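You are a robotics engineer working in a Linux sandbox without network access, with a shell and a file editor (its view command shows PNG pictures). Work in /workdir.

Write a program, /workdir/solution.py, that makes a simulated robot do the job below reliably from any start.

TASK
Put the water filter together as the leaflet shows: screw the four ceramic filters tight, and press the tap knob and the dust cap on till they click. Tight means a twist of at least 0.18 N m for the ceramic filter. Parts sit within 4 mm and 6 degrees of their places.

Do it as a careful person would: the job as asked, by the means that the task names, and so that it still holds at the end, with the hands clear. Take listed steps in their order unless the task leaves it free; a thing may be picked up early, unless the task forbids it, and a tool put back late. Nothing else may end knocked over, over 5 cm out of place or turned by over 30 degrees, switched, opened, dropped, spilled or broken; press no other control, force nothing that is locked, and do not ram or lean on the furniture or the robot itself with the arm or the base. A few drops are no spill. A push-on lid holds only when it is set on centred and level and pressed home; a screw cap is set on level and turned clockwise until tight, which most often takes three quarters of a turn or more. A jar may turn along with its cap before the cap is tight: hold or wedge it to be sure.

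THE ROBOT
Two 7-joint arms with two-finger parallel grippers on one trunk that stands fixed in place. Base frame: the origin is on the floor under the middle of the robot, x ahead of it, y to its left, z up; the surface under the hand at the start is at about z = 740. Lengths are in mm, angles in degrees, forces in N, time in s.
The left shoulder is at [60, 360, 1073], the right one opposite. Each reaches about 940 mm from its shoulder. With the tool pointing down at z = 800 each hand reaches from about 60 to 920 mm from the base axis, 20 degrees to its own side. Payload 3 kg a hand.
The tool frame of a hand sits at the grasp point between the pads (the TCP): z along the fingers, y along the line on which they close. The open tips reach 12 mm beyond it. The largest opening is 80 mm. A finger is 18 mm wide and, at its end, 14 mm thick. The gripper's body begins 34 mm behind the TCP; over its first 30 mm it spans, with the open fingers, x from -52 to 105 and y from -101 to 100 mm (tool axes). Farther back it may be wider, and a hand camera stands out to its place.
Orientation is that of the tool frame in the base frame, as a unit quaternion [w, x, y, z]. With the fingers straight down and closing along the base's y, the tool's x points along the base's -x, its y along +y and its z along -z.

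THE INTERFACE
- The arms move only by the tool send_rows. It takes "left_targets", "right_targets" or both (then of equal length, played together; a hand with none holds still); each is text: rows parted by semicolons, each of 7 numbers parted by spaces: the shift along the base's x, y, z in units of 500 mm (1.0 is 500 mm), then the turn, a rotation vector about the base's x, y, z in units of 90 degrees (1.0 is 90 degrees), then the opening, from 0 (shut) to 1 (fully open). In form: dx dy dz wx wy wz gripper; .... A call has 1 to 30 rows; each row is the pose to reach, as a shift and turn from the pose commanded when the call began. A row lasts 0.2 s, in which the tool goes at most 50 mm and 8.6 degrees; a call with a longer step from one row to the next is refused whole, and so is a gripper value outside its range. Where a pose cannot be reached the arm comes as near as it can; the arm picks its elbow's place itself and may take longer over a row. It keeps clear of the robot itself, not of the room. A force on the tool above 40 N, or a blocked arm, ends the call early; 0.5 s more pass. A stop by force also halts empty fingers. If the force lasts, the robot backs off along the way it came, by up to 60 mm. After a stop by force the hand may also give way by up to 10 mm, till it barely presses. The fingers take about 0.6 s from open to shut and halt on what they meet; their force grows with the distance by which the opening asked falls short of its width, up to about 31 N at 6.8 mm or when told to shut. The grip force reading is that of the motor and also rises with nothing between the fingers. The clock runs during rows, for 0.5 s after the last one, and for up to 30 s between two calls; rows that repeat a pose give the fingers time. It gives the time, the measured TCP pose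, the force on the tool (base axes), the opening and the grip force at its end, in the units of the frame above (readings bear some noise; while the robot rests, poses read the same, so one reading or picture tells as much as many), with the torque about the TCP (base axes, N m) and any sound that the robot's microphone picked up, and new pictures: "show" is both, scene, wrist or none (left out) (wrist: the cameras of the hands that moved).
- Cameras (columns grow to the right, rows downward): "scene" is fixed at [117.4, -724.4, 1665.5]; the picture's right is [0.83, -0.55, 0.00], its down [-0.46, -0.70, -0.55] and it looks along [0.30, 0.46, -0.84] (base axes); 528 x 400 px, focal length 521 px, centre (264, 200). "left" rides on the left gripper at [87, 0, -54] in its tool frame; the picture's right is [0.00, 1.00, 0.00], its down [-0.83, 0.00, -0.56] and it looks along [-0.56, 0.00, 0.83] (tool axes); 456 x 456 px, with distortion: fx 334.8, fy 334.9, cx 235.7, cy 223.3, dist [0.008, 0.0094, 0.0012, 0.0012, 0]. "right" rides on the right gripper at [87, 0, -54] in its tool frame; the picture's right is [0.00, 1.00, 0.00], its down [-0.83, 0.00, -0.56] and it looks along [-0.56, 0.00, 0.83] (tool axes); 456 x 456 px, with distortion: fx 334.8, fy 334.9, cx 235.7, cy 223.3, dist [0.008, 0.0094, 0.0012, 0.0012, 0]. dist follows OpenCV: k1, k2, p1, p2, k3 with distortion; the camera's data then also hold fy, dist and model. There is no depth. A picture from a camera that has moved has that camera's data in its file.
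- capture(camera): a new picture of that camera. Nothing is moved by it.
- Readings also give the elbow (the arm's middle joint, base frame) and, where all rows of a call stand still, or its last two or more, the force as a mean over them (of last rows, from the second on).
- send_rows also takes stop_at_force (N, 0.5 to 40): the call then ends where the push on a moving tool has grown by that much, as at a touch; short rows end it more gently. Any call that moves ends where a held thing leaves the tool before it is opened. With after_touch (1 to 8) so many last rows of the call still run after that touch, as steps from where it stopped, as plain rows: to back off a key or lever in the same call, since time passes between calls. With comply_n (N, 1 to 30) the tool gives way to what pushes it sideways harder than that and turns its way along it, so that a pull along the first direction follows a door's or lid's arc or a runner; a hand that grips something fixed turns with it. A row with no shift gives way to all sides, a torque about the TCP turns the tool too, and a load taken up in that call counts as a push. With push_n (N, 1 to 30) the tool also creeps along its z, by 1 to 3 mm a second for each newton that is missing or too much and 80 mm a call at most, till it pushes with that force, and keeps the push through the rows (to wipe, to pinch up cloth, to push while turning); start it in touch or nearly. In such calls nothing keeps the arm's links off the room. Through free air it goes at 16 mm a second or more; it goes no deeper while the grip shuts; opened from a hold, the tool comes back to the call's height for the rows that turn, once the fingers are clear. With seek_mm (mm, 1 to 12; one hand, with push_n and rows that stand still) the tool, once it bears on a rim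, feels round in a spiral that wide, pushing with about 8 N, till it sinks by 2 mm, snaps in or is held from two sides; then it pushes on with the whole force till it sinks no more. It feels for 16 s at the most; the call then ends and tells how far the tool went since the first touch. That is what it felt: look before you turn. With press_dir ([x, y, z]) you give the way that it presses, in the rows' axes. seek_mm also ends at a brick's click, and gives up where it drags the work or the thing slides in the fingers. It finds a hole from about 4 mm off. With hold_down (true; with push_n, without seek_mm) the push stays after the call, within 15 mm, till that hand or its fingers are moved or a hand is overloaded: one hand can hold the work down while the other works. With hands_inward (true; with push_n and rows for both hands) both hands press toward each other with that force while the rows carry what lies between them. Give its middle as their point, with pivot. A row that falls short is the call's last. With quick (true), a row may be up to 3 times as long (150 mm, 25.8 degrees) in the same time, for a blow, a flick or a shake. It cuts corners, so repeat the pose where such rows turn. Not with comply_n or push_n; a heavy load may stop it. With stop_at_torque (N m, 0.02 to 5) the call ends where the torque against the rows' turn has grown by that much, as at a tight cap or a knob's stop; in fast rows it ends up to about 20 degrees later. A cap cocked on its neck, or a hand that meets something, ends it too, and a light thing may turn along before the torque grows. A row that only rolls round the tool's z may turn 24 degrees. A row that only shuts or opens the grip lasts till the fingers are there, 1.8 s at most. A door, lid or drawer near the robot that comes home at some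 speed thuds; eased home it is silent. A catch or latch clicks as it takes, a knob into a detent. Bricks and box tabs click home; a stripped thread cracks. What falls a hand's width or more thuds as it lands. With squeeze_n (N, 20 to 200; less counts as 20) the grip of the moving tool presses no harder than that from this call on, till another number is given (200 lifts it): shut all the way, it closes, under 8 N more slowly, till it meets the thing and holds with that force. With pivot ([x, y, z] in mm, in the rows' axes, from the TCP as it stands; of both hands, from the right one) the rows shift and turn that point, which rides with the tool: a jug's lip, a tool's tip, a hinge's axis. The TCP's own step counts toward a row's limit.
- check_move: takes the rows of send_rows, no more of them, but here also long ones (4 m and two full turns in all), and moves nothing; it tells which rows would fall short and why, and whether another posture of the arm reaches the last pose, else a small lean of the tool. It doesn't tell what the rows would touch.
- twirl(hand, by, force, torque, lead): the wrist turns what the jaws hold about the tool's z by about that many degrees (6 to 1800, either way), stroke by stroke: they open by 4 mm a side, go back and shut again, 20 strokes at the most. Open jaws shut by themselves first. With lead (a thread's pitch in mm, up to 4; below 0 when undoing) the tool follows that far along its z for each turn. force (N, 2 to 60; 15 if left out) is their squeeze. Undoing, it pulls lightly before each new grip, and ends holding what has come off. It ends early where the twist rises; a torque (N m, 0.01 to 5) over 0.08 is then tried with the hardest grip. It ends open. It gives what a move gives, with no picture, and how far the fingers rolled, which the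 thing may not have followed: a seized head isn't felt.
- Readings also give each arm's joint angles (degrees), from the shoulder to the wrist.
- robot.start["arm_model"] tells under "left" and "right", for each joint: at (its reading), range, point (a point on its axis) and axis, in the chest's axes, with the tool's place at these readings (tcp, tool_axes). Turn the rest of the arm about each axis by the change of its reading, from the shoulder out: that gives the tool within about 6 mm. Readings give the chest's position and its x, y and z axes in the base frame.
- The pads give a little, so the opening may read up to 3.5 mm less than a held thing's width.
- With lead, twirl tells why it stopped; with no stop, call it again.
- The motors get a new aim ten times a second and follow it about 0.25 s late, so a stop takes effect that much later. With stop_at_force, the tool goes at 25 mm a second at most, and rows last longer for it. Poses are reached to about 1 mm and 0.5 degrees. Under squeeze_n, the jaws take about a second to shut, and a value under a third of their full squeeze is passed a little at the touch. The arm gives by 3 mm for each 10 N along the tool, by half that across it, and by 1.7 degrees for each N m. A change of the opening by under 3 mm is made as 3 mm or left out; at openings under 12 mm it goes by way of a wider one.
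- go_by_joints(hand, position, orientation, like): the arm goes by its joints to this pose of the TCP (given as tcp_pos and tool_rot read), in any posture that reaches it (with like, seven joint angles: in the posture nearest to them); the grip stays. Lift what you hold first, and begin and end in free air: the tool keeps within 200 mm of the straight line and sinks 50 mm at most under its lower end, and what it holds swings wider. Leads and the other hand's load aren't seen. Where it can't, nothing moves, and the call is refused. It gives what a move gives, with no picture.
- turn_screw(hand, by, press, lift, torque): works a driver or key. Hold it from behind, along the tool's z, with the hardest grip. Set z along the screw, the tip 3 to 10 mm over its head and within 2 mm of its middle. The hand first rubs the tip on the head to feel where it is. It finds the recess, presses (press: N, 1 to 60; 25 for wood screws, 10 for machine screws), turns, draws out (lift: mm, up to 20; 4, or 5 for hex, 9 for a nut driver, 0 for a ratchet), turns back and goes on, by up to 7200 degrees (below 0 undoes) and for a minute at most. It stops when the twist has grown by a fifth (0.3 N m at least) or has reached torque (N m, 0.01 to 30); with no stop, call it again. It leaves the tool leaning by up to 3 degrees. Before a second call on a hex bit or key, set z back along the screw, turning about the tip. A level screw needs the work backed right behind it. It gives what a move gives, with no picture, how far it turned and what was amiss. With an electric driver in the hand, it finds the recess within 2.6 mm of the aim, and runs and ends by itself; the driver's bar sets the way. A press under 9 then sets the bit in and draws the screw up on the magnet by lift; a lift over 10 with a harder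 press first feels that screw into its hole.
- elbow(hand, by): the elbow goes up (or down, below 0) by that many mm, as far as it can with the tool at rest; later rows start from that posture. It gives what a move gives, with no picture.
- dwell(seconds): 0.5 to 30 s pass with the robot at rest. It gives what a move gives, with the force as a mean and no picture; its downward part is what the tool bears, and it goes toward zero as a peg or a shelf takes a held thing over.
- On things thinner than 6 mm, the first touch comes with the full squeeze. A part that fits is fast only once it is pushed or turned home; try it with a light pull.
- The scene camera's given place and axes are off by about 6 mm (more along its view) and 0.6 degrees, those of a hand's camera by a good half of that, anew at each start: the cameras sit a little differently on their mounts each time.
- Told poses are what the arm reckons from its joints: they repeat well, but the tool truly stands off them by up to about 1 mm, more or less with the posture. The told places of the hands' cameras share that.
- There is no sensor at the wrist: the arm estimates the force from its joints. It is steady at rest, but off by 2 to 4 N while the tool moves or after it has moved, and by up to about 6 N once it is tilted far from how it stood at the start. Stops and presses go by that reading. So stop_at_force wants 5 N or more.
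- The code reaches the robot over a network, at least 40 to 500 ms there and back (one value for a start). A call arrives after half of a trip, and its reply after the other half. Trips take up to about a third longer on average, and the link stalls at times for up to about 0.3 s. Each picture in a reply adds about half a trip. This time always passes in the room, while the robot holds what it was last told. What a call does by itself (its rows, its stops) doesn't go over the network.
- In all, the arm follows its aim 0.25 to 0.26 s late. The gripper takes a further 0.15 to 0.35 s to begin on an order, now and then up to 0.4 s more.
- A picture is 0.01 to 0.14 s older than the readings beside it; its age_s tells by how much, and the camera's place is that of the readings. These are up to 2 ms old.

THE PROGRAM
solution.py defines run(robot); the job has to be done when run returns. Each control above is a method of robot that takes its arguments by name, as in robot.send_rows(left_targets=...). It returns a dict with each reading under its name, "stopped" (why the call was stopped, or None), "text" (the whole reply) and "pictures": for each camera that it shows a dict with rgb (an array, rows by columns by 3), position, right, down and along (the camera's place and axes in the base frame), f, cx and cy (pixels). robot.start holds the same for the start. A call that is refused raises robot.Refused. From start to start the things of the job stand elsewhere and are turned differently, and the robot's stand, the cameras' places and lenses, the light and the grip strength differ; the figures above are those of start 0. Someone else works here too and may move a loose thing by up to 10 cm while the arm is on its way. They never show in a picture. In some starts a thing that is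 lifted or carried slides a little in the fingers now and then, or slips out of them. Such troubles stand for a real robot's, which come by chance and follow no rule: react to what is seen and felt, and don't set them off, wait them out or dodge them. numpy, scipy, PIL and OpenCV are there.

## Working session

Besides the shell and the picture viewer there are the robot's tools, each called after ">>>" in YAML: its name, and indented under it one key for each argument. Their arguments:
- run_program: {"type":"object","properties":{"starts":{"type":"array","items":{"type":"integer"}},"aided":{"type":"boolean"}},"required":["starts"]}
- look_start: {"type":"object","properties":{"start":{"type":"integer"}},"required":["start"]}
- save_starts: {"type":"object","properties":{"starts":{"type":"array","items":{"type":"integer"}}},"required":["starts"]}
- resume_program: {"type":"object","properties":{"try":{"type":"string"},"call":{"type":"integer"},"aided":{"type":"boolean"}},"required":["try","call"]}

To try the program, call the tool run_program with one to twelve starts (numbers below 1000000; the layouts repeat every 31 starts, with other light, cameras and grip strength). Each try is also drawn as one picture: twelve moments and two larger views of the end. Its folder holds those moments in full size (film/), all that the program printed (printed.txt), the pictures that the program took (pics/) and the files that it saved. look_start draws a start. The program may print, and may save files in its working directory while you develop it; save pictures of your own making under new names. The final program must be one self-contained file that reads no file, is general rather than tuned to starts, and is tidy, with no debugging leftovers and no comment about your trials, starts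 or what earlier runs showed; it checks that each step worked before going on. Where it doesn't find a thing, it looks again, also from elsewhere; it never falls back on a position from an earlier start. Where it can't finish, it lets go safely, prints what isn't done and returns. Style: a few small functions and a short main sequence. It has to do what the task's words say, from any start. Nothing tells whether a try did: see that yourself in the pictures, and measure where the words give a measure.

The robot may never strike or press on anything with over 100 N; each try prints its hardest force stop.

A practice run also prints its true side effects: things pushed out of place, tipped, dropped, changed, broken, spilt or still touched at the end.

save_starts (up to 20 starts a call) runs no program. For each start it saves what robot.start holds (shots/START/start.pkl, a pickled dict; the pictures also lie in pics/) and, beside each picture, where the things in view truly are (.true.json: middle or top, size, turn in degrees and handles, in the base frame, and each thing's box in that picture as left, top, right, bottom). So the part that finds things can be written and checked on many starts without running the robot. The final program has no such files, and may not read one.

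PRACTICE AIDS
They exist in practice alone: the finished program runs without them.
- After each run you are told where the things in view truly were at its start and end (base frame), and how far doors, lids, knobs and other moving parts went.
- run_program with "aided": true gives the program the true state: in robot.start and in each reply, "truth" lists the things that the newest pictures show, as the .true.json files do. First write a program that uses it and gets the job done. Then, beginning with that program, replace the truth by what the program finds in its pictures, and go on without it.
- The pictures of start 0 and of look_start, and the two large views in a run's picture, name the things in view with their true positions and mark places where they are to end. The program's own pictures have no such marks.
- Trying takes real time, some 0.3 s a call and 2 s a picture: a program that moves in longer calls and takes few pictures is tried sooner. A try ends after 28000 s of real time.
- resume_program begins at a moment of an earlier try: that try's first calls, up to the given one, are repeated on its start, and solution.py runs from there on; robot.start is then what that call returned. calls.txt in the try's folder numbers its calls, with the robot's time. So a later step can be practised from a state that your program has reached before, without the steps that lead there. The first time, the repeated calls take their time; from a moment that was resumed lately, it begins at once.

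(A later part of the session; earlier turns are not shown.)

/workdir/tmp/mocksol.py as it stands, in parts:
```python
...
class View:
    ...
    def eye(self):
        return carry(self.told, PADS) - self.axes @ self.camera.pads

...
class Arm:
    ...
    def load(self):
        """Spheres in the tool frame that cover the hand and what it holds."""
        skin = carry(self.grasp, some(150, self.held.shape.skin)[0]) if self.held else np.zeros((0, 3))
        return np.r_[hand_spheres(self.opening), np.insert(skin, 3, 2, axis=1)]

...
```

>>> run_program:
  starts: [300,301,302,303,304,305]

```text
start 300: the program ran to its end; ended at 1793 s after 836 calls; force stops 0; side effects: none; picture: runs/040_start300/film.png
truly, at the start (base frame, mm): steel filter tank middle [474.0, -103.0, 819.0], turned -90.0 degrees; black cartridge middle [303.0, -15.0, 789.0], turned -156.0 degrees; beige cartridge middle [260.0, -542.0, 789.0], turned 118.0 degrees; blue filter plate middle [520.0, 87.0, 769.0], turned -90.0 degrees; red rubber washer middle [373.0, -256.0, 753.0], turned -142.0 degrees; red rubber washer middle [558.0, -593.0, 744.0], turned 16.0 degrees; red rubber washer middle [275.0, -372.0, 753.0], turned -164.0 degrees; red rubber washer middle [274.0, -453.0, 753.0], turned -76.0 degrees; clear upper tank middle [609.0, 306.0, 796.0], turned -159.0 degrees; blue filter lid middle [344.0, 187.0, 762.0], turned -90.0 degrees; white filler cup middle [261.0, -128.0, 762.0], turned 140.0 degrees; yellow felt plug middle [368.0, 17.0, 766.0], turned -91.0 degrees; red tap knob middle [383.0, -416.0, 762.0], turned 162.0 degrees; ceramic filter middle [468.0, -412.0, 767.0], turned 50.0 degrees; ceramic filter middle [296.0, -259.0,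 767.0], turned 83.0 degrees; ceramic filter middle [559.0, -241.0, 767.0], turned 96.0 degrees
truly, at the end (base frame, mm): steel filter tank middle [478.0, -104.0, 819.0], turned -92.0 degrees; blue filter plate middle [497.0, -105.0, 902.0], turned -91.0 degrees; red rubber washer middle [467.0, -74.0, 897.0], turned -83.0 degrees; red rubber washer middle [527.0, -75.0, 897.0], turned 30.0 degrees; red rubber washer middle [465.0, -134.0, 897.0], turned -136.0 degrees; red rubber washer middle [526.0, -136.0, 897.0], turned -77.0 degrees; clear upper tank middle [496.0, -105.0, 942.0], turned 109.0 degrees; blue filter lid middle [497.0, -105.0, 997.0], turned 179.0 degrees; white filler cup middle [497.0, -105.0, 1010.0], turned 168.0 degrees; yellow felt plug middle [497.0, -105.0, 1018.0], turned -92.0 degrees; red tap knob middle [397.0, -102.0, 831.0], turned 163.0 degrees; ceramic filter middle [467.0, -74.0, 941.0], turned -120.0 degrees; ceramic filter middle [466.0, -134.0, 941.0], turned -96.0 degrees; ceramic filter middle [526.0, -136.0, 941.0], turned 37.0 degrees; ceramic filter middle [527.0, -76.0, 941.0], turned -108.0 degrees; black dust cap middle [497.0, -105.0, 1034.0], turned -7.0 degrees
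The water filter is put together.

start 301: the program ran to its end; ended at 1819 s after 944 calls; force stops 0; side effects: none; picture: runs/040_start301/film.png
truly, at the start (base frame, mm): steel filter tank middle [522.0, -30.0, 819.0], turned -90.0 degrees; black cartridge middle [475.0, -238.0, 789.0], turned -93.0 degrees; blue filter plate middle [635.0, 152.0, 769.0], turned 79.0 degrees; red rubber washer middle [537.0, -467.0, 753.0], turned 156.0 degrees; red rubber washer middle [541.0, -520.0, 744.0], turned -86.0 degrees; red rubber washer middle [382.0, -468.0, 753.0], turned -1.0 degrees; red rubber washer middle [584.0, -139.0, 753.0], turned -137.0 degrees; clear upper tank middle [661.0, 362.0, 797.0], turned 148.0 degrees; blue filter lid middle [392.0, 260.0, 762.0], turned -90.0 degrees; yellow felt plug middle [520.0, 509.0, 757.0], turned 33.0 degrees; red tap knob middle [510.0, -180.0, 762.0], turned -9.0 degrees; ceramic filter middle [687.0, -100.0, 760.0], turned -78.0 degrees; ceramic filter middle [321.0, -109.0, 767.0], turned 116.0 degrees; ceramic filter middle [477.0, -610.0, 759.0], turned -84.0 degrees; ceramic filter middle [334.0, -243.0, 768.0], turned 154.0 degrees; black dust cap middle [319.0, -484.0, 759.0], turned 156.0 degrees
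truly, at the end (base frame, mm): steel filter tank middle [524.0, -28.0, 819.0], turned -90.0 degrees; blue filter plate middle [542.0, -27.0, 902.0], turned 1.0 degrees; red rubber washer middle [512.0, -59.0, 897.0], turned -162.0 degrees; red rubber washer middle [571.0, 3.0, 897.0], turned 4.0 degrees; red rubber washer middle [511.0, 3.0, 897.0], turned 120.0 degrees; red rubber washer middle [572.0, -58.0, 897.0], turned -150.0 degrees; clear upper tank middle [540.0, -27.0, 942.0], turned 118.0 degrees; blue filter lid middle [541.0, -28.0, 997.0], turned 165.0 degrees; white filler cup middle [541.0, -29.0, 1010.0], turned -3.0 degrees; yellow felt plug middle [541.0, -29.0, 1018.0], turned -24.0 degrees; red tap knob middle [443.0, -28.0, 831.0], turned 161.0 degrees; ceramic filter middle [572.0, -57.0, 941.0], turned -154.0 degrees; ceramic filter middle [512.0, -58.0, 941.0], turned -97.0 degrees; ceramic filter middle [571.0, 3.0, 941.0], turned -126.0 degrees; ceramic filter middle [511.0, 2.0, 941.0], turned -134.0 degrees; black dust cap middle [541.0, -29.0, 1034.0], turned 22.0 degrees
Trouble: the fingers did not get hold of the washer
Trouble: the hand did not get to the filter
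Trouble: the hand did not get to the cap
The water filter is put together.

start 302: the program ran to its end; ended at 1724 s after 789 calls; force stops 0; side effects: none; picture: runs/040_start302/film.png
truly, at the start (base frame, mm): steel filter tank middle [573.0, -30.0, 819.0], turned -90.0 degrees; black cartridge middle [546.0, 95.0, 789.0], turned -144.0 degrees; beige cartridge middle [639.0, -584.0, 780.0], turned -136.0 degrees; blue filter plate middle [733.0, 183.0, 767.0], turned -86.0 degrees; red rubber washer middle [524.0, -158.0, 753.0], turned -157.0 degrees; red rubber washer middle [395.0, -94.0, 753.0], turned 104.0 degrees; red rubber washer middle [348.0, -245.0, 752.0], turned 176.0 degrees; red rubber washer middle [394.0, -361.0, 753.0], turned 121.0 degrees; clear upper tank middle [585.0, 455.0, 796.0], turned 17.0 degrees; blue filter lid middle [442.0, 260.0, 762.0], turned -90.0 degrees; white filler cup middle [417.0, 74.0, 762.0], turned 179.0 degrees; yellow felt plug middle [575.0, 241.0, 766.0], turned 27.0 degrees; red tap knob middle [344.0, -88.0, 755.0], turned 161.0 degrees; ceramic filter middle [382.0, -185.0, 767.0], turned -46.0 degrees; ceramic filter middle [551.0, -290.0, 767.0], turned -107.0 degrees; ceramic filter middle [680.0, -489.0, 767.0], turned 38.0 degrees
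truly, at the end (base frame, mm): steel filter tank middle [573.0, -28.0, 819.0], turned -92.0 degrees; blue filter plate middle [591.0, -29.0, 902.0], turned -91.0 degrees; red rubber washer middle [560.0, -58.0, 897.0], turned 82.0 degrees; red rubber washer middle [620.0, -59.0, 897.0], turned -117.0 degrees; red rubber washer middle [622.0, 1.0, 897.0], turned 151.0 degrees; clear upper tank middle [591.0, -28.0, 942.0], turned -74.0 degrees; blue filter lid middle [591.0, -28.0, 997.0], turned -107.0 degrees; white filler cup middle [590.0, -28.0, 1010.0], turned -171.0 degrees; yellow felt plug middle [590.0, -28.0, 1018.0], turned 12.0 degrees; red tap knob middle [492.0, -26.0, 831.0], turned -141.0 degrees; ceramic filter middle [620.0, -59.0, 941.0], turned -179.0 degrees; ceramic filter middle [561.0, 2.0, 941.0], turned -126.0 degrees; ceramic filter middle [621.0, 1.0, 941.0], turned -167.0 degrees; ceramic filter middle [560.0, -58.0, 941.0], turned -143.0 degrees; black dust cap middle [590.0, -28.0, 1034.0], turned -114.0 degrees; green painted board middle [530.0, -29.0, 744.0], turned -90.0 degrees
Trouble: the filter slipped
The water filter is put together.

start 303: the program ran to its end; ended at 2095 s after 1044 calls; force stops 2, the hardest at 40 N; side effects: none; picture: runs/040_start303/film.png
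truly, at the start (base frame, mm): steel filter tank middle [468.0, 126.0, 819.0], turned -90.0 degrees; black cartridge middle [386.0, -23.0, 789.0], turned -62.0 degrees; beige cartridge middle [308.0, -35.0, 789.0], turned -151.0 degrees; blue filter plate middle [608.0, 321.0, 769.0], turned -10.0 degrees; red rubber washer middle [585.0, -372.0, 744.0], turned 41.0 degrees; red rubber washer middle [275.0, 24.0, 753.0], turned 176.0 degrees; clear upper tank middle [559.0, 548.0, 797.0], turned -40.0 degrees; blue filter lid middle [336.0, 415.0, 762.0], turned -90.0 degrees; white filler cup middle [301.0, 289.0, 762.0], turned 13.0 degrees; yellow felt plug middle [314.0, 622.0, 756.0], turned -5.0 degrees; red tap knob middle [254.0, -190.0, 762.0], turned -93.0 degrees; ceramic filter middle [404.0, -298.0, 767.0], turned -13.0 degrees; ceramic filter middle [318.0, -135.0, 767.0], turned 140.0 degrees; ceramic filter middle [359.0, -236.0, 767.0], turned 103.0 degrees; ceramic filter middle [457.0, -93.0, 767.0], turned 170.0 degrees; black dust cap middle [281.0, -327.0, 759.0], turned -88.0 degrees
truly, at the end (base frame, mm): steel filter tank middle [468.0, 127.0, 819.0], turned -91.0 degrees; blue filter plate middle [486.0, 125.0, 902.0], turned -91.0 degrees; red rubber washer middle [516.0, 154.0, 897.0], turned 101.0 degrees; red rubber washer middle [455.0, 95.0, 897.0], turned 15.0 degrees; red rubber washer middle [515.0, 95.0, 897.0], turned -159.0 degrees; red rubber washer middle [456.0, 156.0, 897.0], turned 41.0 degrees; clear upper tank middle [487.0, 125.0, 942.0], turned -79.0 degrees; blue filter lid middle [487.0, 126.0, 997.0], turned -138.0 degrees; white filler cup middle [486.0, 126.0, 1010.0], turned 31.0 degrees; yellow felt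 plug middle [486.0, 127.0, 1018.0], turned -170.0 degrees; red tap knob middle [388.0, 128.0, 831.0], turned 16.0 degrees; ceramic filter middle [456.0, 155.0, 941.0], turned -117.0 degrees; ceramic filter middle [516.0, 155.0, 941.0], turned 23.0 degrees; ceramic filter middle [456.0, 95.0, 941.0], turned -165.0 degrees; ceramic filter middle [516.0, 95.0, 941.0], turned -118.0 degrees; black dust cap middle [486.0, 126.0, 1034.0], turned -29.0 degrees
Trouble: the knob is not where it was
Trouble: the filter slipped
Trouble: the filter slipped
Trouble: the filter slipped
Trouble: the clear is not in the hand as it should be
The water filter is put together.

start 304: the program ran to its end; ended at 1545 s after 806 calls; force stops 0; side effects: none; picture: runs/040_start304/film.png
truly, at the start (base frame, mm): steel filter tank middle [572.0, 20.0, 819.0], turned -90.0 degrees; black cartridge middle [429.0, -278.0, 789.0], turned 59.0 degrees; beige cartridge middle [360.0, -414.0, 789.0], turned 154.0 degrees; blue filter plate middle [668.0, 263.0, 769.0], turned -1.0 degrees; red rubber washer middle [702.0, 21.0, 753.0], turned 49.0 degrees; red rubber washer middle [344.0, -232.0, 750.0], turned -123.0 degrees; red rubber washer middle [419.0, -67.0, 753.0], turned 167.0 degrees; red rubber washer middle [600.0, -503.0, 744.0], turned 126.0 degrees; clear upper tank middle [645.0, 462.0, 797.0], turned -113.0 degrees; blue filter lid middle [439.0, 276.0, 762.0], turned -4.0 degrees; white filler cup middle [375.0, 441.0, 762.0], turned 78.0 degrees; yellow felt plug middle [486.0, 470.0, 766.0], turned -30.0 degrees; red tap knob middle [461.0, -491.0, 753.0], turned -114.0 degrees; ceramic filter middle [684.0, -422.0, 767.0], turned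 -174.0 degrees; ceramic filter middle [650.0, -139.0, 767.0], turned 60.0 degrees; ceramic filter middle [530.0, -286.0, 767.0], turned -96.0 degrees
truly, at the end (base frame, mm): steel filter tank middle [571.0, 25.0, 819.0], turned -94.0 degrees; blue filter plate middle [588.0, 23.0, 902.0], turned -4.0 degrees; red rubber washer middle [616.0, -10.0, 897.0], turned -20.0 degrees; red rubber washer middle [556.0, -5.0, 897.0], turned -90.0 degrees; red rubber washer middle [620.0, 52.0, 897.0], turned -180.0 degrees; clear upper tank middle [588.0, 23.0, 942.0], turned -163.0 degrees; blue filter lid middle [589.0, 22.0, 997.0], turned -23.0 degrees; white filler cup middle [590.0, 21.0, 1010.0], turned -61.0 degrees; yellow felt plug middle [589.0, 20.0, 1018.0], turned -81.0 degrees; red tap knob middle [491.0, 30.0, 831.0], turned 129.0 degrees; ceramic filter middle [620.0, 51.0, 941.0], turned -36.0 degrees; ceramic filter middle [616.0, -9.0, 941.0], turned -155.0 degrees; ceramic filter middle [560.0, 55.0, 941.0], turned 48.0 degrees; ceramic filter middle [556.0, -5.0, 941.0], turned -116.0 degrees; black dust cap middle [590.0, 21.0, 1034.0], turned 149.0 degrees; green painted board middle [530.0, 21.0, 744.0], turned -90.0 degrees
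The water filter is put together.

start 305: the program ran to its end; ended at 1584 s after 787 calls; force stops 0; side effects: none; picture: runs/040_start305/film.png
truly, at the start (base frame, mm): steel filter tank middle [472.0, 70.0, 819.0], turned -90.0 degrees; black cartridge middle [294.0, -262.0, 789.0], turned -136.0 degrees; beige cartridge middle [357.0, -260.0, 789.0], turned 96.0 degrees; blue filter plate middle [595.0, 258.0, 769.0], turned 100.0 degrees; red rubber washer middle [276.0, -159.0, 753.0], turned 4.0 degrees; red rubber washer middle [478.0, -233.0, 753.0], turned 61.0 degrees; red rubber washer middle [407.0, -49.0, 753.0], turned 93.0 degrees; red rubber washer middle [408.0, -332.0, 753.0], turned 169.0 degrees; clear upper tank middle [581.0, 513.0, 795.0], turned 71.0 degrees; blue filter lid middle [342.0, 360.0, 762.0], turned -90.0 degrees; white filler cup middle [398.0, 491.0, 762.0], turned 98.0 degrees; yellow felt plug middle [326.0, 595.0, 757.0], turned 142.0 degrees; red tap knob middle [363.0, -41.0, 762.0], turned -17.0 degrees; ceramic filter middle [571.0, -336.0, 768.0], turned 99.0 degrees; ceramic filter middle [584.0, -231.0, 768.0], turned -166.0 degrees; ceramic filter middle [462.0, -433.0, 758.0], turned -76.0 degrees
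truly, at the end (base frame, mm): steel filter tank middle [499.0, -5.0, 819.0], turned -90.0 degrees; blue filter plate middle [518.0, -4.0, 902.0], turned 89.0 degrees; red rubber washer middle [488.0, -34.0, 897.0], turned 17.0 degrees; red rubber washer middle [488.0, 26.0, 897.0], turned 122.0 degrees; red rubber washer middle [548.0, -34.0, 897.0], turned 179.0 degrees; red rubber washer middle [549.0, 25.0, 897.0], turned -162.0 degrees; clear upper tank middle [518.0, -4.0, 942.0], turned -4.0 degrees; blue filter lid middle [518.0, -4.0, 997.0], turned -136.0 degrees; white filler cup middle [518.0, -5.0, 1010.0], turned 22.0 degrees; yellow felt plug middle [519.0, -5.0, 1018.0], turned -10.0 degrees; red tap knob middle [419.0, -5.0, 831.0], turned 128.0 degrees; ceramic filter middle [549.0, 25.0, 941.0], turned -75.0 degrees; ceramic filter middle [548.0, -35.0, 941.0], turned -135.0 degrees; ceramic filter middle [488.0, -34.0, 941.0], turned -131.0 degrees; ceramic filter middle [489.0, 26.0, 941.0], turned -122.0 degrees; black dust cap middle [518.0, -5.0, 1034.0], turned 93.0 degrees
Trouble: the tank is not where it was
The water filter is put together.
```

View /workdir/runs/040_start303/film.png

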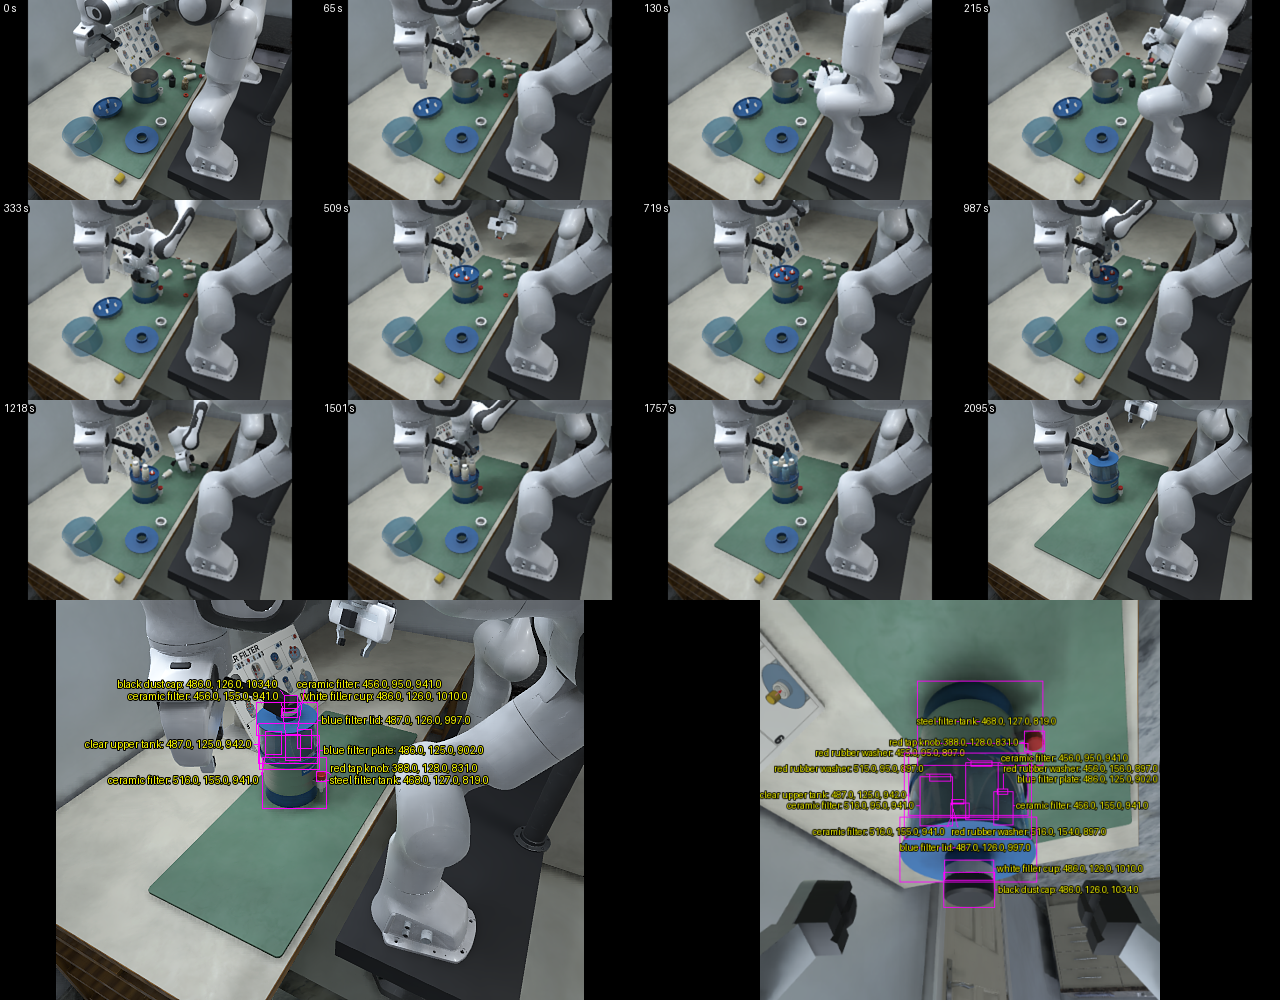

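```bash
cd /workdir && cat tmp/t30.py; ls runs/040_start303 runs/040_start303/pics | head -30; cat runs/040_start303/printed.txt
```

```text
from t25 import *
import json
def pics(run):
    out=[]
    for f in sorted(glob.glob(f'/workdir/runs/{run}/pics/*.png')):
        if 'scene' in f: continue
        p=json.load(open(f[:-3]+'json'));p['rgb']=cv2.imread(f)[:,:,::-1];p['side']=f.split('_')[-1][:-4];p['n']=int(f.split('/')[-1].split('_')[0]);out.append(p)
    return out
def cleanviews(run,n=20,opening=80):
    P=pics(run);cams={p['side']:Camera(p) for p in P[:2]};V=[]
    for p in P[2:2+n]:
        v=View(p,cams[p['side']],camera_pose(p)@inverse(NOM),opening);v.side=p['side'];v.n=p['n'];V.append(v)
    for c in cams.values(): c.find_pads([v for v in V[:12] if v.camera is c])
    s=Scene();s.mat=find_mat(V[:12]);s.fixtures=find_leaflet(V[:12],s.mat)
    return V,s
if __name__=='__main__':
  for run in sys.argv[1:]:
    V,s=cleanviews(run);out=[]
    for p in s.guesses('tank',V[:12],8):
        h=heading(p.T[:,0])
        if near:=s.showing(p,V[:12]): sc=s.settle(p,near);out.append((p.middle[:2].round().tolist(),round(h),round(heading(p.T[:,0])),round(float(sc),2),[V.index(v) for v in near]))
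    print(run,out)
    s.find_tank(V[:12]);t=s.stack[0];print('found',t.middle,heading(t.T[:,0]))
    for d in (0,180):
        u=Part('tank',t.T@pose(rotation=turn(Z,d)))
        for W in (V[:12],V[12:16],V[16:20]):
            w=Part('tank',u.T);W=s.showing(t,W);fit(w,w.T,[5,5,.3,.1,.1,5],W,(),(12,8,5,3,2));print(d,round(agreement(w,W),2),round(grade(w,W),2),round(heading(w.T[:,0])),end=' | ')
    print()
runs/040_start303:
calls.txt
film
film.png
pics
printed.txt
solution.py

runs/040_start303/pics:
000_left.json
000_left.png
000_right.json
000_right.png
000_scene.json
000_scene.png
003_right.json
003_right.png
007_left.json
007_left.png
010_left.json
010_left.png
012_left.json
012_left.png
014_left.json
014_left.png
017_left.json
017_left.png
019_left.json
019_left.png
023_right.json
Trouble: the knob is not where it was
Trouble: the filter slipped
Trouble: the filter slipped
Trouble: the filter slipped
Trouble: the clear is not in the hand as it should be
The water filter is put together.
```

>>> run_program:
  starts: [306,307,308,309,310,311]

```text
start 306: the program ran to its end; ended at 1557 s after 827 calls; force stops 0; side effects: none; picture: runs/041_start306/film.png
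truly, at the start (base frame, mm): steel filter tank middle [672.0, 20.0, 819.0], turned -90.0 degrees; black cartridge middle [731.0, -221.0, 789.0], turned -86.0 degrees; beige cartridge middle [565.0, -283.0, 789.0], turned -153.0 degrees; blue filter plate middle [798.0, 253.0, 769.0], turned 98.0 degrees; red rubber washer middle [552.0, -417.0, 753.0], turned -175.0 degrees; red rubber washer middle [447.0, -54.0, 752.0], turned 133.0 degrees; red rubber washer middle [453.0, -418.0, 753.0], turned 106.0 degrees; red rubber washer middle [795.0, -427.0, 753.0], turned 176.0 degrees; clear upper tank middle [806.0, 454.0, 795.0], turned 77.0 degrees; blue filter lid middle [504.0, 260.0, 762.0], turned -168.0 degrees; white filler cup middle [495.0, 106.0, 762.0], turned 158.0 degrees; yellow felt plug middle [581.0, 536.0, 757.0], turned 74.0 degrees; red tap knob middle [626.0, -326.0, 762.0], turned 152.0 degrees; ceramic filter middle [686.0, -472.0, 758.0], turned 101.0 degrees; ceramic filter middle [455.0, -300.0, 767.0], turned 8.0 degrees; ceramic filter middle [648.0, -192.0, 767.0], turned -14.0 degrees
truly, at the end (base frame, mm): steel filter tank middle [671.0, 25.0, 819.0], turned -94.0 degrees; blue filter plate middle [689.0, 25.0, 902.0], turned 86.0 degrees; red rubber washer middle [657.0, -4.0, 897.0], turned -144.0 degrees; red rubber washer middle [717.0, -6.0, 897.0], turned 46.0 degrees; red rubber washer middle [721.0, 52.0, 897.0], turned -143.0 degrees; clear upper tank middle [690.0, 24.0, 942.0], turned 43.0 degrees; blue filter lid middle [690.0, 24.0, 997.0], turned 172.0 degrees; white filler cup middle [689.0, 24.0, 1010.0], turned 154.0 degrees; yellow felt plug middle [689.0, 25.0, 1018.0], turned 15.0 degrees; red tap knob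 middle [591.0, 31.0, 832.0], turned 135.0 degrees; ceramic filter middle [661.0, 57.0, 941.0], turned -149.0 degrees; ceramic filter middle [721.0, 53.0, 941.0], turned -142.0 degrees; ceramic filter middle [657.0, -3.0, 941.0], turned -127.0 degrees; ceramic filter middle [717.0, -7.0, 941.0], turned 158.0 degrees; black dust cap middle [689.0, 24.0, 1034.0], turned -19.0 degrees; green painted board middle [630.0, 21.0, 744.0], turned -90.0 degrees
Trouble: the filter is not where it was
The water filter is put together.

start 307: the program ran to its end; ended at 1807 s after 815 calls; force stops 0; side effects: none; picture: runs/041_start307/film.png
truly, at the start (base frame, mm): steel filter tank middle [572.0, 120.0, 819.0], turned -90.0 degrees; black cartridge middle [565.0, -320.0, 789.0], turned -109.0 degrees; beige cartridge middle [467.0, -274.0, 789.0], turned -1.0 degrees; blue filter plate middle [740.0, 297.0, 767.0], turned 94.0 degrees; red rubber washer middle [529.0, 0.0, 753.0], turned -10.0 degrees; red rubber washer middle [576.0, -397.0, 744.0], turned -96.0 degrees; red rubber washer middle [459.0, -418.0, 744.0], turned 148.0 degrees; red rubber washer middle [621.0, -86.0, 753.0], turned -13.0 degrees; clear upper tank middle [701.0, 533.0, 796.0], turned 172.0 degrees; blue filter lid middle [442.0, 410.0, 762.0], turned -90.0 degrees; white filler cup middle [363.0, 103.0, 762.0], turned 105.0 degrees; yellow felt plug middle [492.0, 621.0, 757.0], turned -163.0 degrees; red tap knob middle [435.0, 95.0, 762.0], turned 58.0 degrees; ceramic filter middle [399.0, 175.0, 767.0], turned -29.0 degrees; ceramic filter middle [397.0, -245.0, 767.0], turned 62.0 degrees; ceramic filter middle [686.0, -41.0, 767.0], turned 158.0 degrees
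truly, at the end (base frame, mm): steel filter tank middle [574.0, 121.0, 819.0], turned -93.0 degrees; blue filter plate middle [592.0, 120.0, 902.0], turned 87.0 degrees; red rubber washer middle [621.0, 88.0, 897.0], turned -94.0 degrees; red rubber washer middle [624.0, 149.0, 897.0], turned -156.0 degrees; red rubber washer middle [560.0, 92.0, 897.0], turned -1.0 degrees; clear upper tank middle [592.0, 121.0, 942.0], turned 29.0 degrees; blue filter lid middle [592.0, 121.0, 997.0], turned -122.0 degrees; white filler cup middle [592.0, 121.0, 1010.0], turned 133.0 degrees; yellow felt plug middle [592.0, 121.0, 1018.0], turned 137.0 degrees; red tap knob middle [493.0, 124.0, 831.0], turned 167.0 degrees; ceramic filter middle [624.0, 149.0, 941.0], turned -165.0 degrees; ceramic filter middle [564.0, 152.0, 941.0], turned 61.0 degrees; ceramic filter middle [621.0, 89.0, 941.0], turned -114.0 degrees; ceramic filter middle [561.0, 92.0, 941.0], turned 68.0 degrees; black dust cap middle [592.0, 121.0, 1034.0], turned 146.0 degrees; green painted board middle [530.0, 121.0, 744.0], turned -90.0 degrees
Trouble: the clear slipped
The water filter is put together.

start 308: the program ran to its end; ended at 1840 s after 834 calls; force stops 0; side effects: none; picture: runs/041_start308/film.png
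truly, at the start (base frame, mm): steel filter tank middle [572.0, 20.0, 819.0], turned -90.0 degrees; black cartridge middle [380.0, 94.0, 789.0], turned -167.0 degrees; beige cartridge middle [615.0, -147.0, 789.0], turned -130.0 degrees; blue filter plate middle [618.0, 210.0, 769.0], turned -90.0 degrees; red rubber washer middle [470.0, 159.0, 753.0], turned -129.0 degrees; red rubber washer middle [362.0, -24.0, 753.0], turned -116.0 degrees; red rubber washer middle [387.0, -242.0, 753.0], turned 146.0 degrees; red rubber washer middle [669.0, -485.0, 744.0], turned -131.0 degrees; clear upper tank middle [601.0, 496.0, 797.0], turned 0.0 degrees; blue filter lid middle [442.0, 310.0, 762.0], turned -90.0 degrees; white filler cup middle [355.0, 177.0, 762.0], turned -101.0 degrees; yellow felt plug middle [620.0, 337.0, 766.0], turned -117.0 degrees; red tap knob middle [469.0, -400.0, 762.0], turned -119.0 degrees; ceramic filter middle [548.0, -93.0, 767.0], turned 92.0 degrees; ceramic filter middle [490.0, -252.0, 767.0], turned 32.0 degrees; ceramic filter middle [668.0, -329.0, 767.0], turned -169.0 degrees
truly, at the end (base frame, mm): steel filter tank middle [575.0, 21.0, 819.0], turned -90.0 degrees; blue filter plate middle [594.0, 21.0, 902.0], turned -90.0 degrees; red rubber washer middle [563.0, -8.0, 897.0], turned -176.0 degrees; red rubber washer middle [623.0, -8.0, 897.0], turned -87.0 degrees; red rubber washer middle [624.0, 51.0, 897.0], turned -70.0 degrees; clear upper tank middle [594.0, 21.0, 942.0], turned -119.0 degrees; blue filter lid middle [593.0, 21.0, 997.0], turned -120.0 degrees; white filler cup middle [593.0, 22.0, 1010.0], turned 170.0 degrees; yellow felt plug middle [593.0, 22.0, 1018.0], turned -150.0 degrees;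 red tap knob middle [495.0, 22.0, 831.0], turned 179.0 degrees; ceramic filter middle [624.0, -9.0, 941.0], turned 28.0 degrees; ceramic filter middle [564.0, -9.0, 941.0], turned -137.0 degrees; ceramic filter middle [564.0, 51.0, 941.0], turned -49.0 degrees; ceramic filter middle [624.0, 51.0, 941.0], turned -25.0 degrees; black dust cap middle [593.0, 22.0, 1034.0], turned -103.0 degrees; green painted board middle [531.0, 20.0, 744.0], turned -90.0 degrees
Trouble: the washer is not where it was
The water filter is put together.

start 309: the program ran to its end; ended at 1636 s after 824 calls; force stops 0; side effects: none; picture: runs/041_start309/film.png
truly, at the start (base frame, mm): steel filter tank middle [692.0, 36.0, 819.0], turned 132.0 degrees; black cartridge middle [708.0, -158.0, 789.0], turned -118.0 degrees; beige cartridge middle [480.0, -269.0, 789.0], turned 81.0 degrees; blue filter plate middle [715.0, 251.0, 769.0], turned -89.0 degrees; red rubber washer middle [571.0, -282.0, 753.0], turned 32.0 degrees; red rubber washer middle [519.0, 5.0, 753.0], turned -31.0 degrees; red rubber washer middle [768.0, -198.0, 753.0], turned 71.0 degrees; red rubber washer middle [777.0, -528.0, 744.0], turned 131.0 degrees; clear upper tank middle [760.0, 452.0, 798.0], turned 49.0 degrees; blue filter lid middle [538.0, 349.0, 762.0], turned -89.0 degrees; white filler cup middle [574.0, 210.0, 762.0], turned 165.0 degrees; yellow felt plug middle [456.0, 159.0, 766.0], turned 111.0 degrees; red tap knob middle [799.0, -136.0, 762.0], turned -14.0 degrees; ceramic filter middle [503.0, -179.0, 767.0], turned -150.0 degrees; ceramic filter middle [638.0, -341.0, 768.0], turned -67.0 degrees; ceramic filter middle [748.0, -456.0, 759.0],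 turned 102.0 degrees
truly, at the end (base frame, mm): steel filter tank middle [697.0, 42.0, 819.0], turned 129.0 degrees; blue filter plate middle [684.0, 32.0, 902.0], turned -141.0 degrees; red rubber washer middle [689.0, 74.0, 897.0], turned 56.0 degrees; red rubber washer middle [680.0, -11.0, 897.0], turned -57.0 degrees; red rubber washer middle [642.0, 36.0, 897.0], turned 109.0 degrees; clear upper tank middle [686.0, 31.0, 942.0], turned 29.0 degrees; blue filter lid middle [686.0, 30.0, 997.0], turned -125.0 degrees; white filler cup middle [685.0, 31.0, 1010.0], turned 161.0 degrees; yellow felt plug middle [685.0, 31.0, 1018.0], turned 95.0 degrees; red tap knob middle [760.0, 93.0, 831.0], turned 71.0 degrees; ceramic filter middle [689.0, 74.0, 941.0], turned 22.0 degrees; ceramic filter middle [642.0, 36.0, 941.0], turned 36.0 degrees; ceramic filter middle [727.0, 27.0, 941.0], turned -115.0 degrees; ceramic filter middle [680.0, -11.0, 941.0], turned -147.0 degrees; black dust cap middle [685.0, 31.0, 1034.0], turned 137.0 degrees; green painted board middle [629.0, 60.0, 744.0], turned -89.0 degrees
The water filter is put together.

start 310: the program ran to its end; ended at 1626 s after 864 calls; force stops 0; side effects: none; picture: runs/041_start310/film.png
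truly, at the start (base frame, mm): steel filter tank middle [494.0, -4.0, 819.0], turned 177.0 degrees; black cartridge middle [347.0, -359.0, 789.0], turned -133.0 degrees; beige cartridge middle [284.0, -508.0, 780.0], turned -43.0 degrees; blue filter plate middle [608.0, 206.0, 769.0], turned 173.0 degrees; red rubber washer middle [279.0, -107.0, 753.0], turned -49.0 degrees; red rubber washer middle [264.0, -275.0, 753.0], turned 127.0 degrees; red rubber washer middle [577.0, -510.0, 744.0], turned 150.0 degrees; red rubber washer middle [519.0, -411.0, 753.0], turned 33.0 degrees; clear upper tank middle [536.0, 460.0, 798.0], turned -22.0 degrees; blue filter lid middle [308.0, 424.0, 762.0], turned 167.0 degrees; white filler cup middle [276.0, -1.0, 762.0], turned -149.0 degrees; red tap knob middle [395.0, -144.0, 762.0], turned -141.0 degrees; ceramic filter middle [354.0, -72.0, 767.0], turned 125.0 degrees; ceramic filter middle [382.0, -233.0, 767.0], turned 24.0 degrees; ceramic filter middle [527.0, -281.0, 767.0], turned -124.0 degrees; ceramic filter middle [441.0, -507.0, 758.0], turned -131.0 degrees
truly, at the end (base frame, mm): steel filter tank middle [493.0, -5.0, 819.0], turned 176.0 degrees; blue filter plate middle [492.0, -21.0, 902.0], turned 86.0 degrees; red rubber washer middle [459.0, -49.0, 897.0], turned -69.0 degrees; red rubber washer middle [519.0, -53.0, 897.0], turned 167.0 degrees; red rubber washer middle [524.0, 7.0, 897.0], turned -138.0 degrees; clear upper tank middle [493.0, -22.0, 942.0], turned -130.0 degrees; blue filter lid middle [493.0, -22.0, 997.0], turned 30.0 degrees; white filler cup middle [492.0, -23.0, 1010.0], turned -169.0 degrees; yellow felt plug middle [493.0, -24.0, 1018.0], turned 93.0 degrees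; ceramic filter middle [519.0, -53.0, 941.0], turned 32.0 degrees; ceramic filter middle [464.0, 11.0, 941.0], turned -110.0 degrees; ceramic filter middle [460.0, -49.0, 941.0], turned -161.0 degrees; ceramic filter middle [524.0, 7.0, 941.0], turned 26.0 degrees; black dust cap middle [492.0, -23.0, 1034.0], turned 37.0 degrees; green painted board middle [430.0, 20.0, 744.0], turned -90.0 degrees
Trouble: the hand did not get to the cap
The water filter is put together.

start 311: the program ran to its end; ended at 1713 s after 836 calls; force stops 0; side effects: none; picture: runs/041_start311/film.png
truly, at the start (base frame, mm): steel filter tank middle [522.0, 70.0, 819.0], turned -90.0 degrees; black cartridge middle [331.0, -198.0, 789.0], turned -69.0 degrees; beige cartridge middle [309.0, 2.0, 789.0], turned -162.0 degrees; blue filter plate middle [649.0, 257.0, 769.0], turned 177.0 degrees; red rubber washer middle [331.0, -112.0, 753.0], turned -102.0 degrees; red rubber washer middle [437.0, -469.0, 744.0], turned -19.0 degrees; red rubber washer middle [518.0, -386.0, 753.0], turned -112.0 degrees; red rubber washer middle [339.0, -353.0, 753.0], turned 66.0 degrees; clear upper tank middle [605.0, 466.0, 798.0], turned -52.0 degrees; blue filter lid middle [392.0, 360.0, 762.0], turned -90.0 degrees; white filler cup middle [378.0, 143.0, 762.0], turned 147.0 degrees; yellow felt plug middle [386.0, 509.0, 766.0], turned 158.0 degrees; red tap knob middle [387.0, -206.0, 762.0], turned -13.0 degrees; ceramic filter middle [562.0, -42.0, 767.0], turned 11.0 degrees; ceramic filter middle [404.0, -52.0, 768.0], turned 174.0 degrees; ceramic filter middle [471.0, -94.0, 768.0], turned 176.0 degrees
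truly, at the end (base frame, mm): steel filter tank middle [518.0, 73.0, 819.0], turned -94.0 degrees; blue filter plate middle [535.0, 72.0, 902.0], turned 176.0 degrees; red rubber washer middle [503.0, 45.0, 897.0], turned -104.0 degrees; red rubber washer middle [567.0, 100.0, 897.0], turned 49.0 degrees; red rubber washer middle [563.0, 41.0, 897.0], turned 96.0 degrees; clear upper tank middle [536.0, 73.0, 942.0], turned -130.0 degrees; blue filter lid middle [535.0, 73.0, 997.0], turned -123.0 degrees; white filler cup middle [534.0, 72.0, 1010.0], turned 142.0 degrees; yellow felt plug middle [535.0, 72.0, 1018.0], turned -11.0 degrees; red tap knob middle [438.0, 79.0, 831.0], turned 172.0 degrees; ceramic filter middle [507.0, 104.0, 941.0], turned -121.0 degrees; ceramic filter middle [503.0, 45.0, 941.0], turned -116.0 degrees; ceramic filter middle [563.0, 41.0, 941.0], turned -102.0 degrees; ceramic filter middle [567.0, 100.0, 941.0], turned -141.0 degrees; black dust cap middle [534.0, 72.0, 1034.0], turned 76.0 degrees; green painted board middle [480.0, 71.0, 744.0], turned -90.0 degrees
Trouble: the plug is not where it was
The water filter is put together.
```

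```bash
cd /workdir && cmp solution.py runs/041_start311/solution.py && cmp solution.py runs/040_start300/solution.py && echo "same file as tested" && cp solution.py tmp/final_041.py && cp -r src tmp/bak_041 && ls runs | tail -7 && cat runs/041_start306/printed.txt runs/041_start310/printed.txt; grep -h "red tap knob" -o runs/041_start306/calls.txt | head -1; ls runs/041_start306/pics | tail -12; ls runs/041_start310/pics | tail -12
```

```text
same file as tested
040_start305
041_start306
041_start307
041_start308
041_start309
041_start310
041_start311
Trouble: the filter is not where it was
The water filter is put together.
Trouble: the hand did not get to the cap
The water filter is put together.
865_right.json
865_right.png
868_right.json
868_right.png
870_right.json
870_right.png
880_right.json
880_right.png
882_right.json
882_right.png
885_right.json
885_right.png
904_right.json
904_right.png
907_right.json
907_right.png
909_right.json
909_right.png
919_right.json
919_right.png
921_right.json
921_right.png
924_right.json
924_right.png
```

View /workdir/runs/041_start310/film.png

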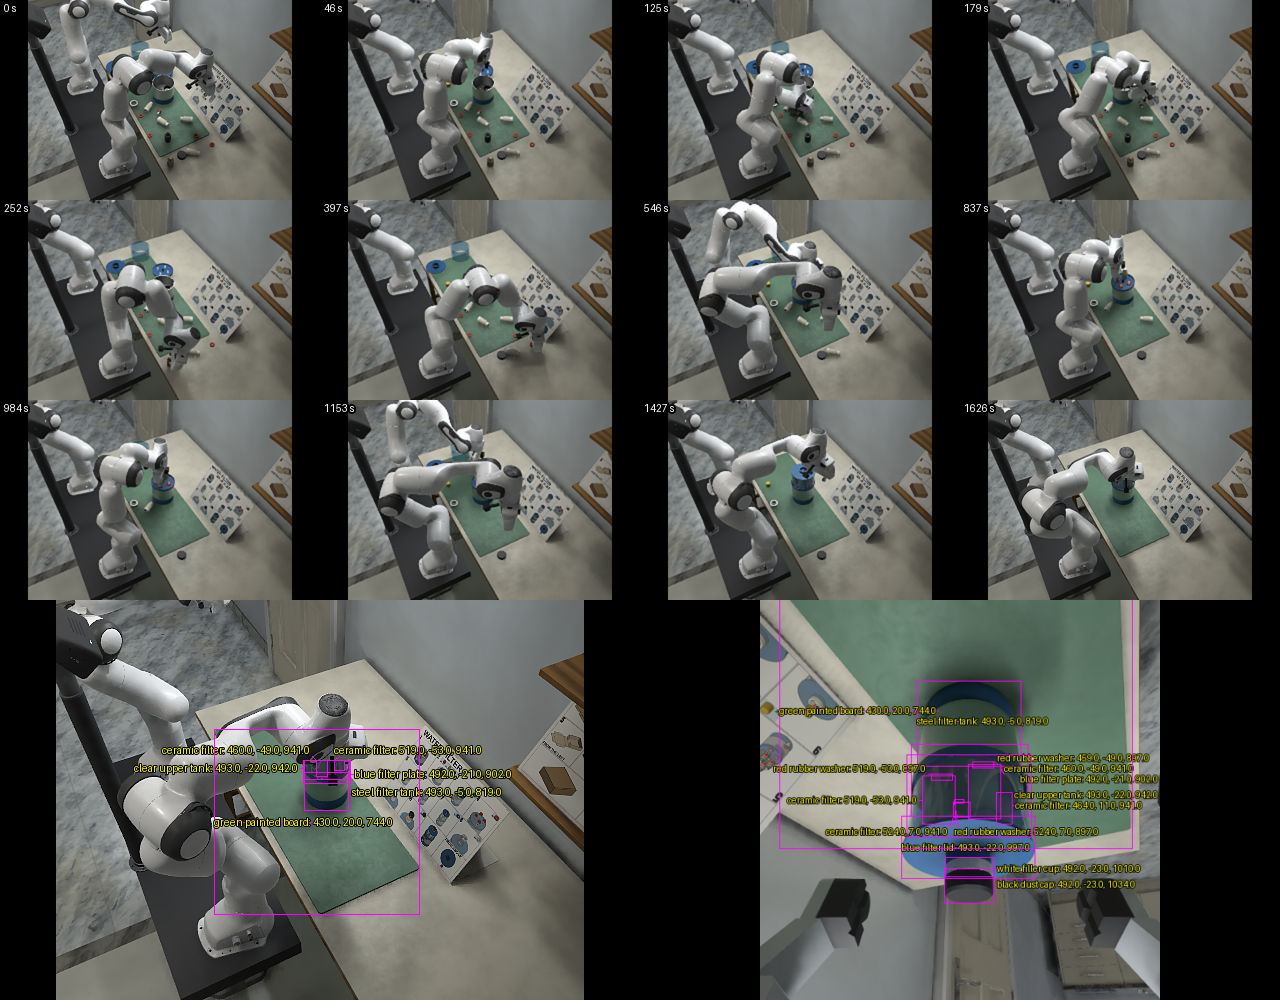

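View /workdir/runs/041_start306/film.png

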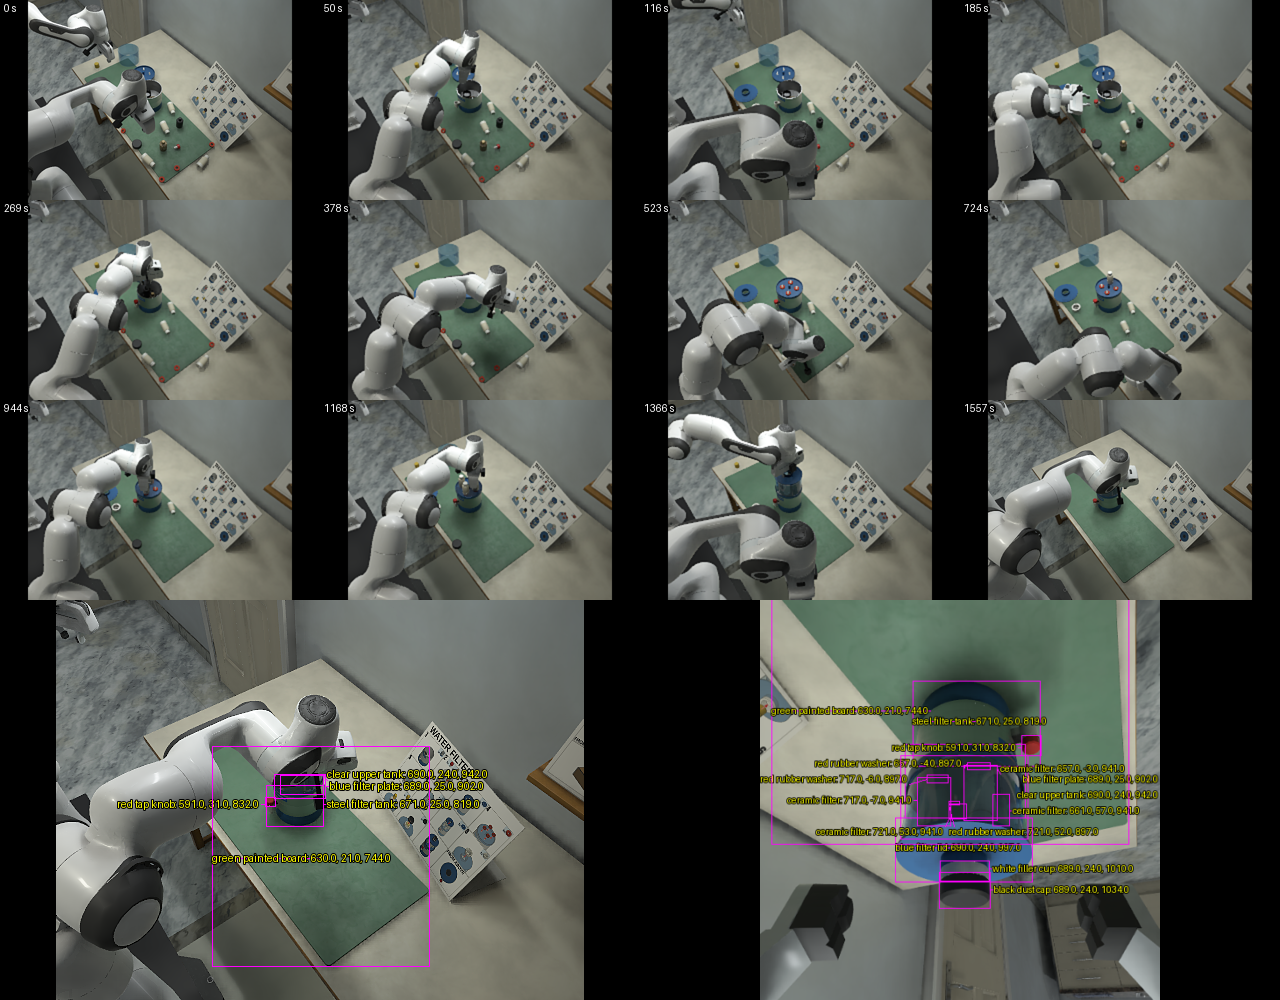

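```bash
cd /workdir && cat > tmp/verify.py <<'EOF'
import sys,glob,json,cv2,numpy as np
AX={300:(496,-104),301:(541,-28),302:(591,-29),303:(486,126),304:(588,23),305:(517,-5),306:(689,24),307:(591,120),308:(593,21),309:(684,31),310:(492,-22),311:(535,72)}
def pics(run):
    for f in sorted(glob.glob(run+'/pics/*.png'),key=lambda f:int(f.split('/')[-1].split('_')[0])):
        if 'scene' not in f: yield f,json.load(open(f[:-3]+'json'))
def proj(p,P):
    d=np.array(P)-p['position'];l=np.array([d@p['right'],d@p['down'],d@p['along']])
    return l[:2]/l[2]*p['f']+(p['cx'],p['cy']),l[2]
tiles=[]
for s,(x,y) in AX.items():
    run=glob.glob(f'runs/04[01]_start{s}')[0];last=None
    for f,p in pics(run):
        n=int(f.split('/')[-1].split('_')[0])
        (u,v),z=proj(p,(x,y,890));eye=np.array(p['position'])
        if n<60 or not(z>0 and 80<u<376 and 80<v<400 and eye[2]>985 and np.hypot(eye[0]-x,eye[1]-y)<140): continue
        im=cv2.imread(f).astype(float);c=im[int(v)+5:int(v)+50,int(u)-50:int(u)+50]
        if ((c[...,0]+8)/(c[...,2]+8)>1.6).mean()>0.35: break
        last=f
    im=cv2.resize(cv2.imread(last),(300,300));cv2.putText(im,f"{s}:{last.split('/')[-1][:-4]}",(5,18),0,.55,(0,255,255),2);tiles.append(im)
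cv2.imwrite('tmp/a.png',np.vstack([np.hstack(tiles[i:i+4]) for i in (0,4,8)]))
tiles=[]
for s,K in ((310,(499,76,840)),(306,(591,31,840))):
    run=glob.glob(f'runs/041_start{s}')[0];got=[]
    for f,p in pics(run):
        (u,v),z=proj(p,K);eye=np.array(p['position']);a=np.array(AX[s]);out=(np.array(K[:2])-a)/98
        if z>0 and 45<u<410 and 45<v<410 and (eye[:2]-a)@out>40: got.append((f,u,v))
    row=[]
    for f,u,v in got[-4:]:
        im=cv2.resize(cv2.imread(f)[int(v)-45:int(v)+45,int(u)-45:int(u)+45],(300,300),interpolation=cv2.INTER_CUBIC);cv2.putText(im,f"{s}:{f.split('/')[-1][:-4]}",(5,18),0,.55,(0,255,255),2);row.append(im)
    tiles.append(np.hstack(row+[np.zeros((300,300,3),np.uint8)]*(4-len(row))))
cv2.imwrite('tmp/b.png',np.vstack(tiles))
EOF
python tmp/verify.py
```

```text
(no output)
```

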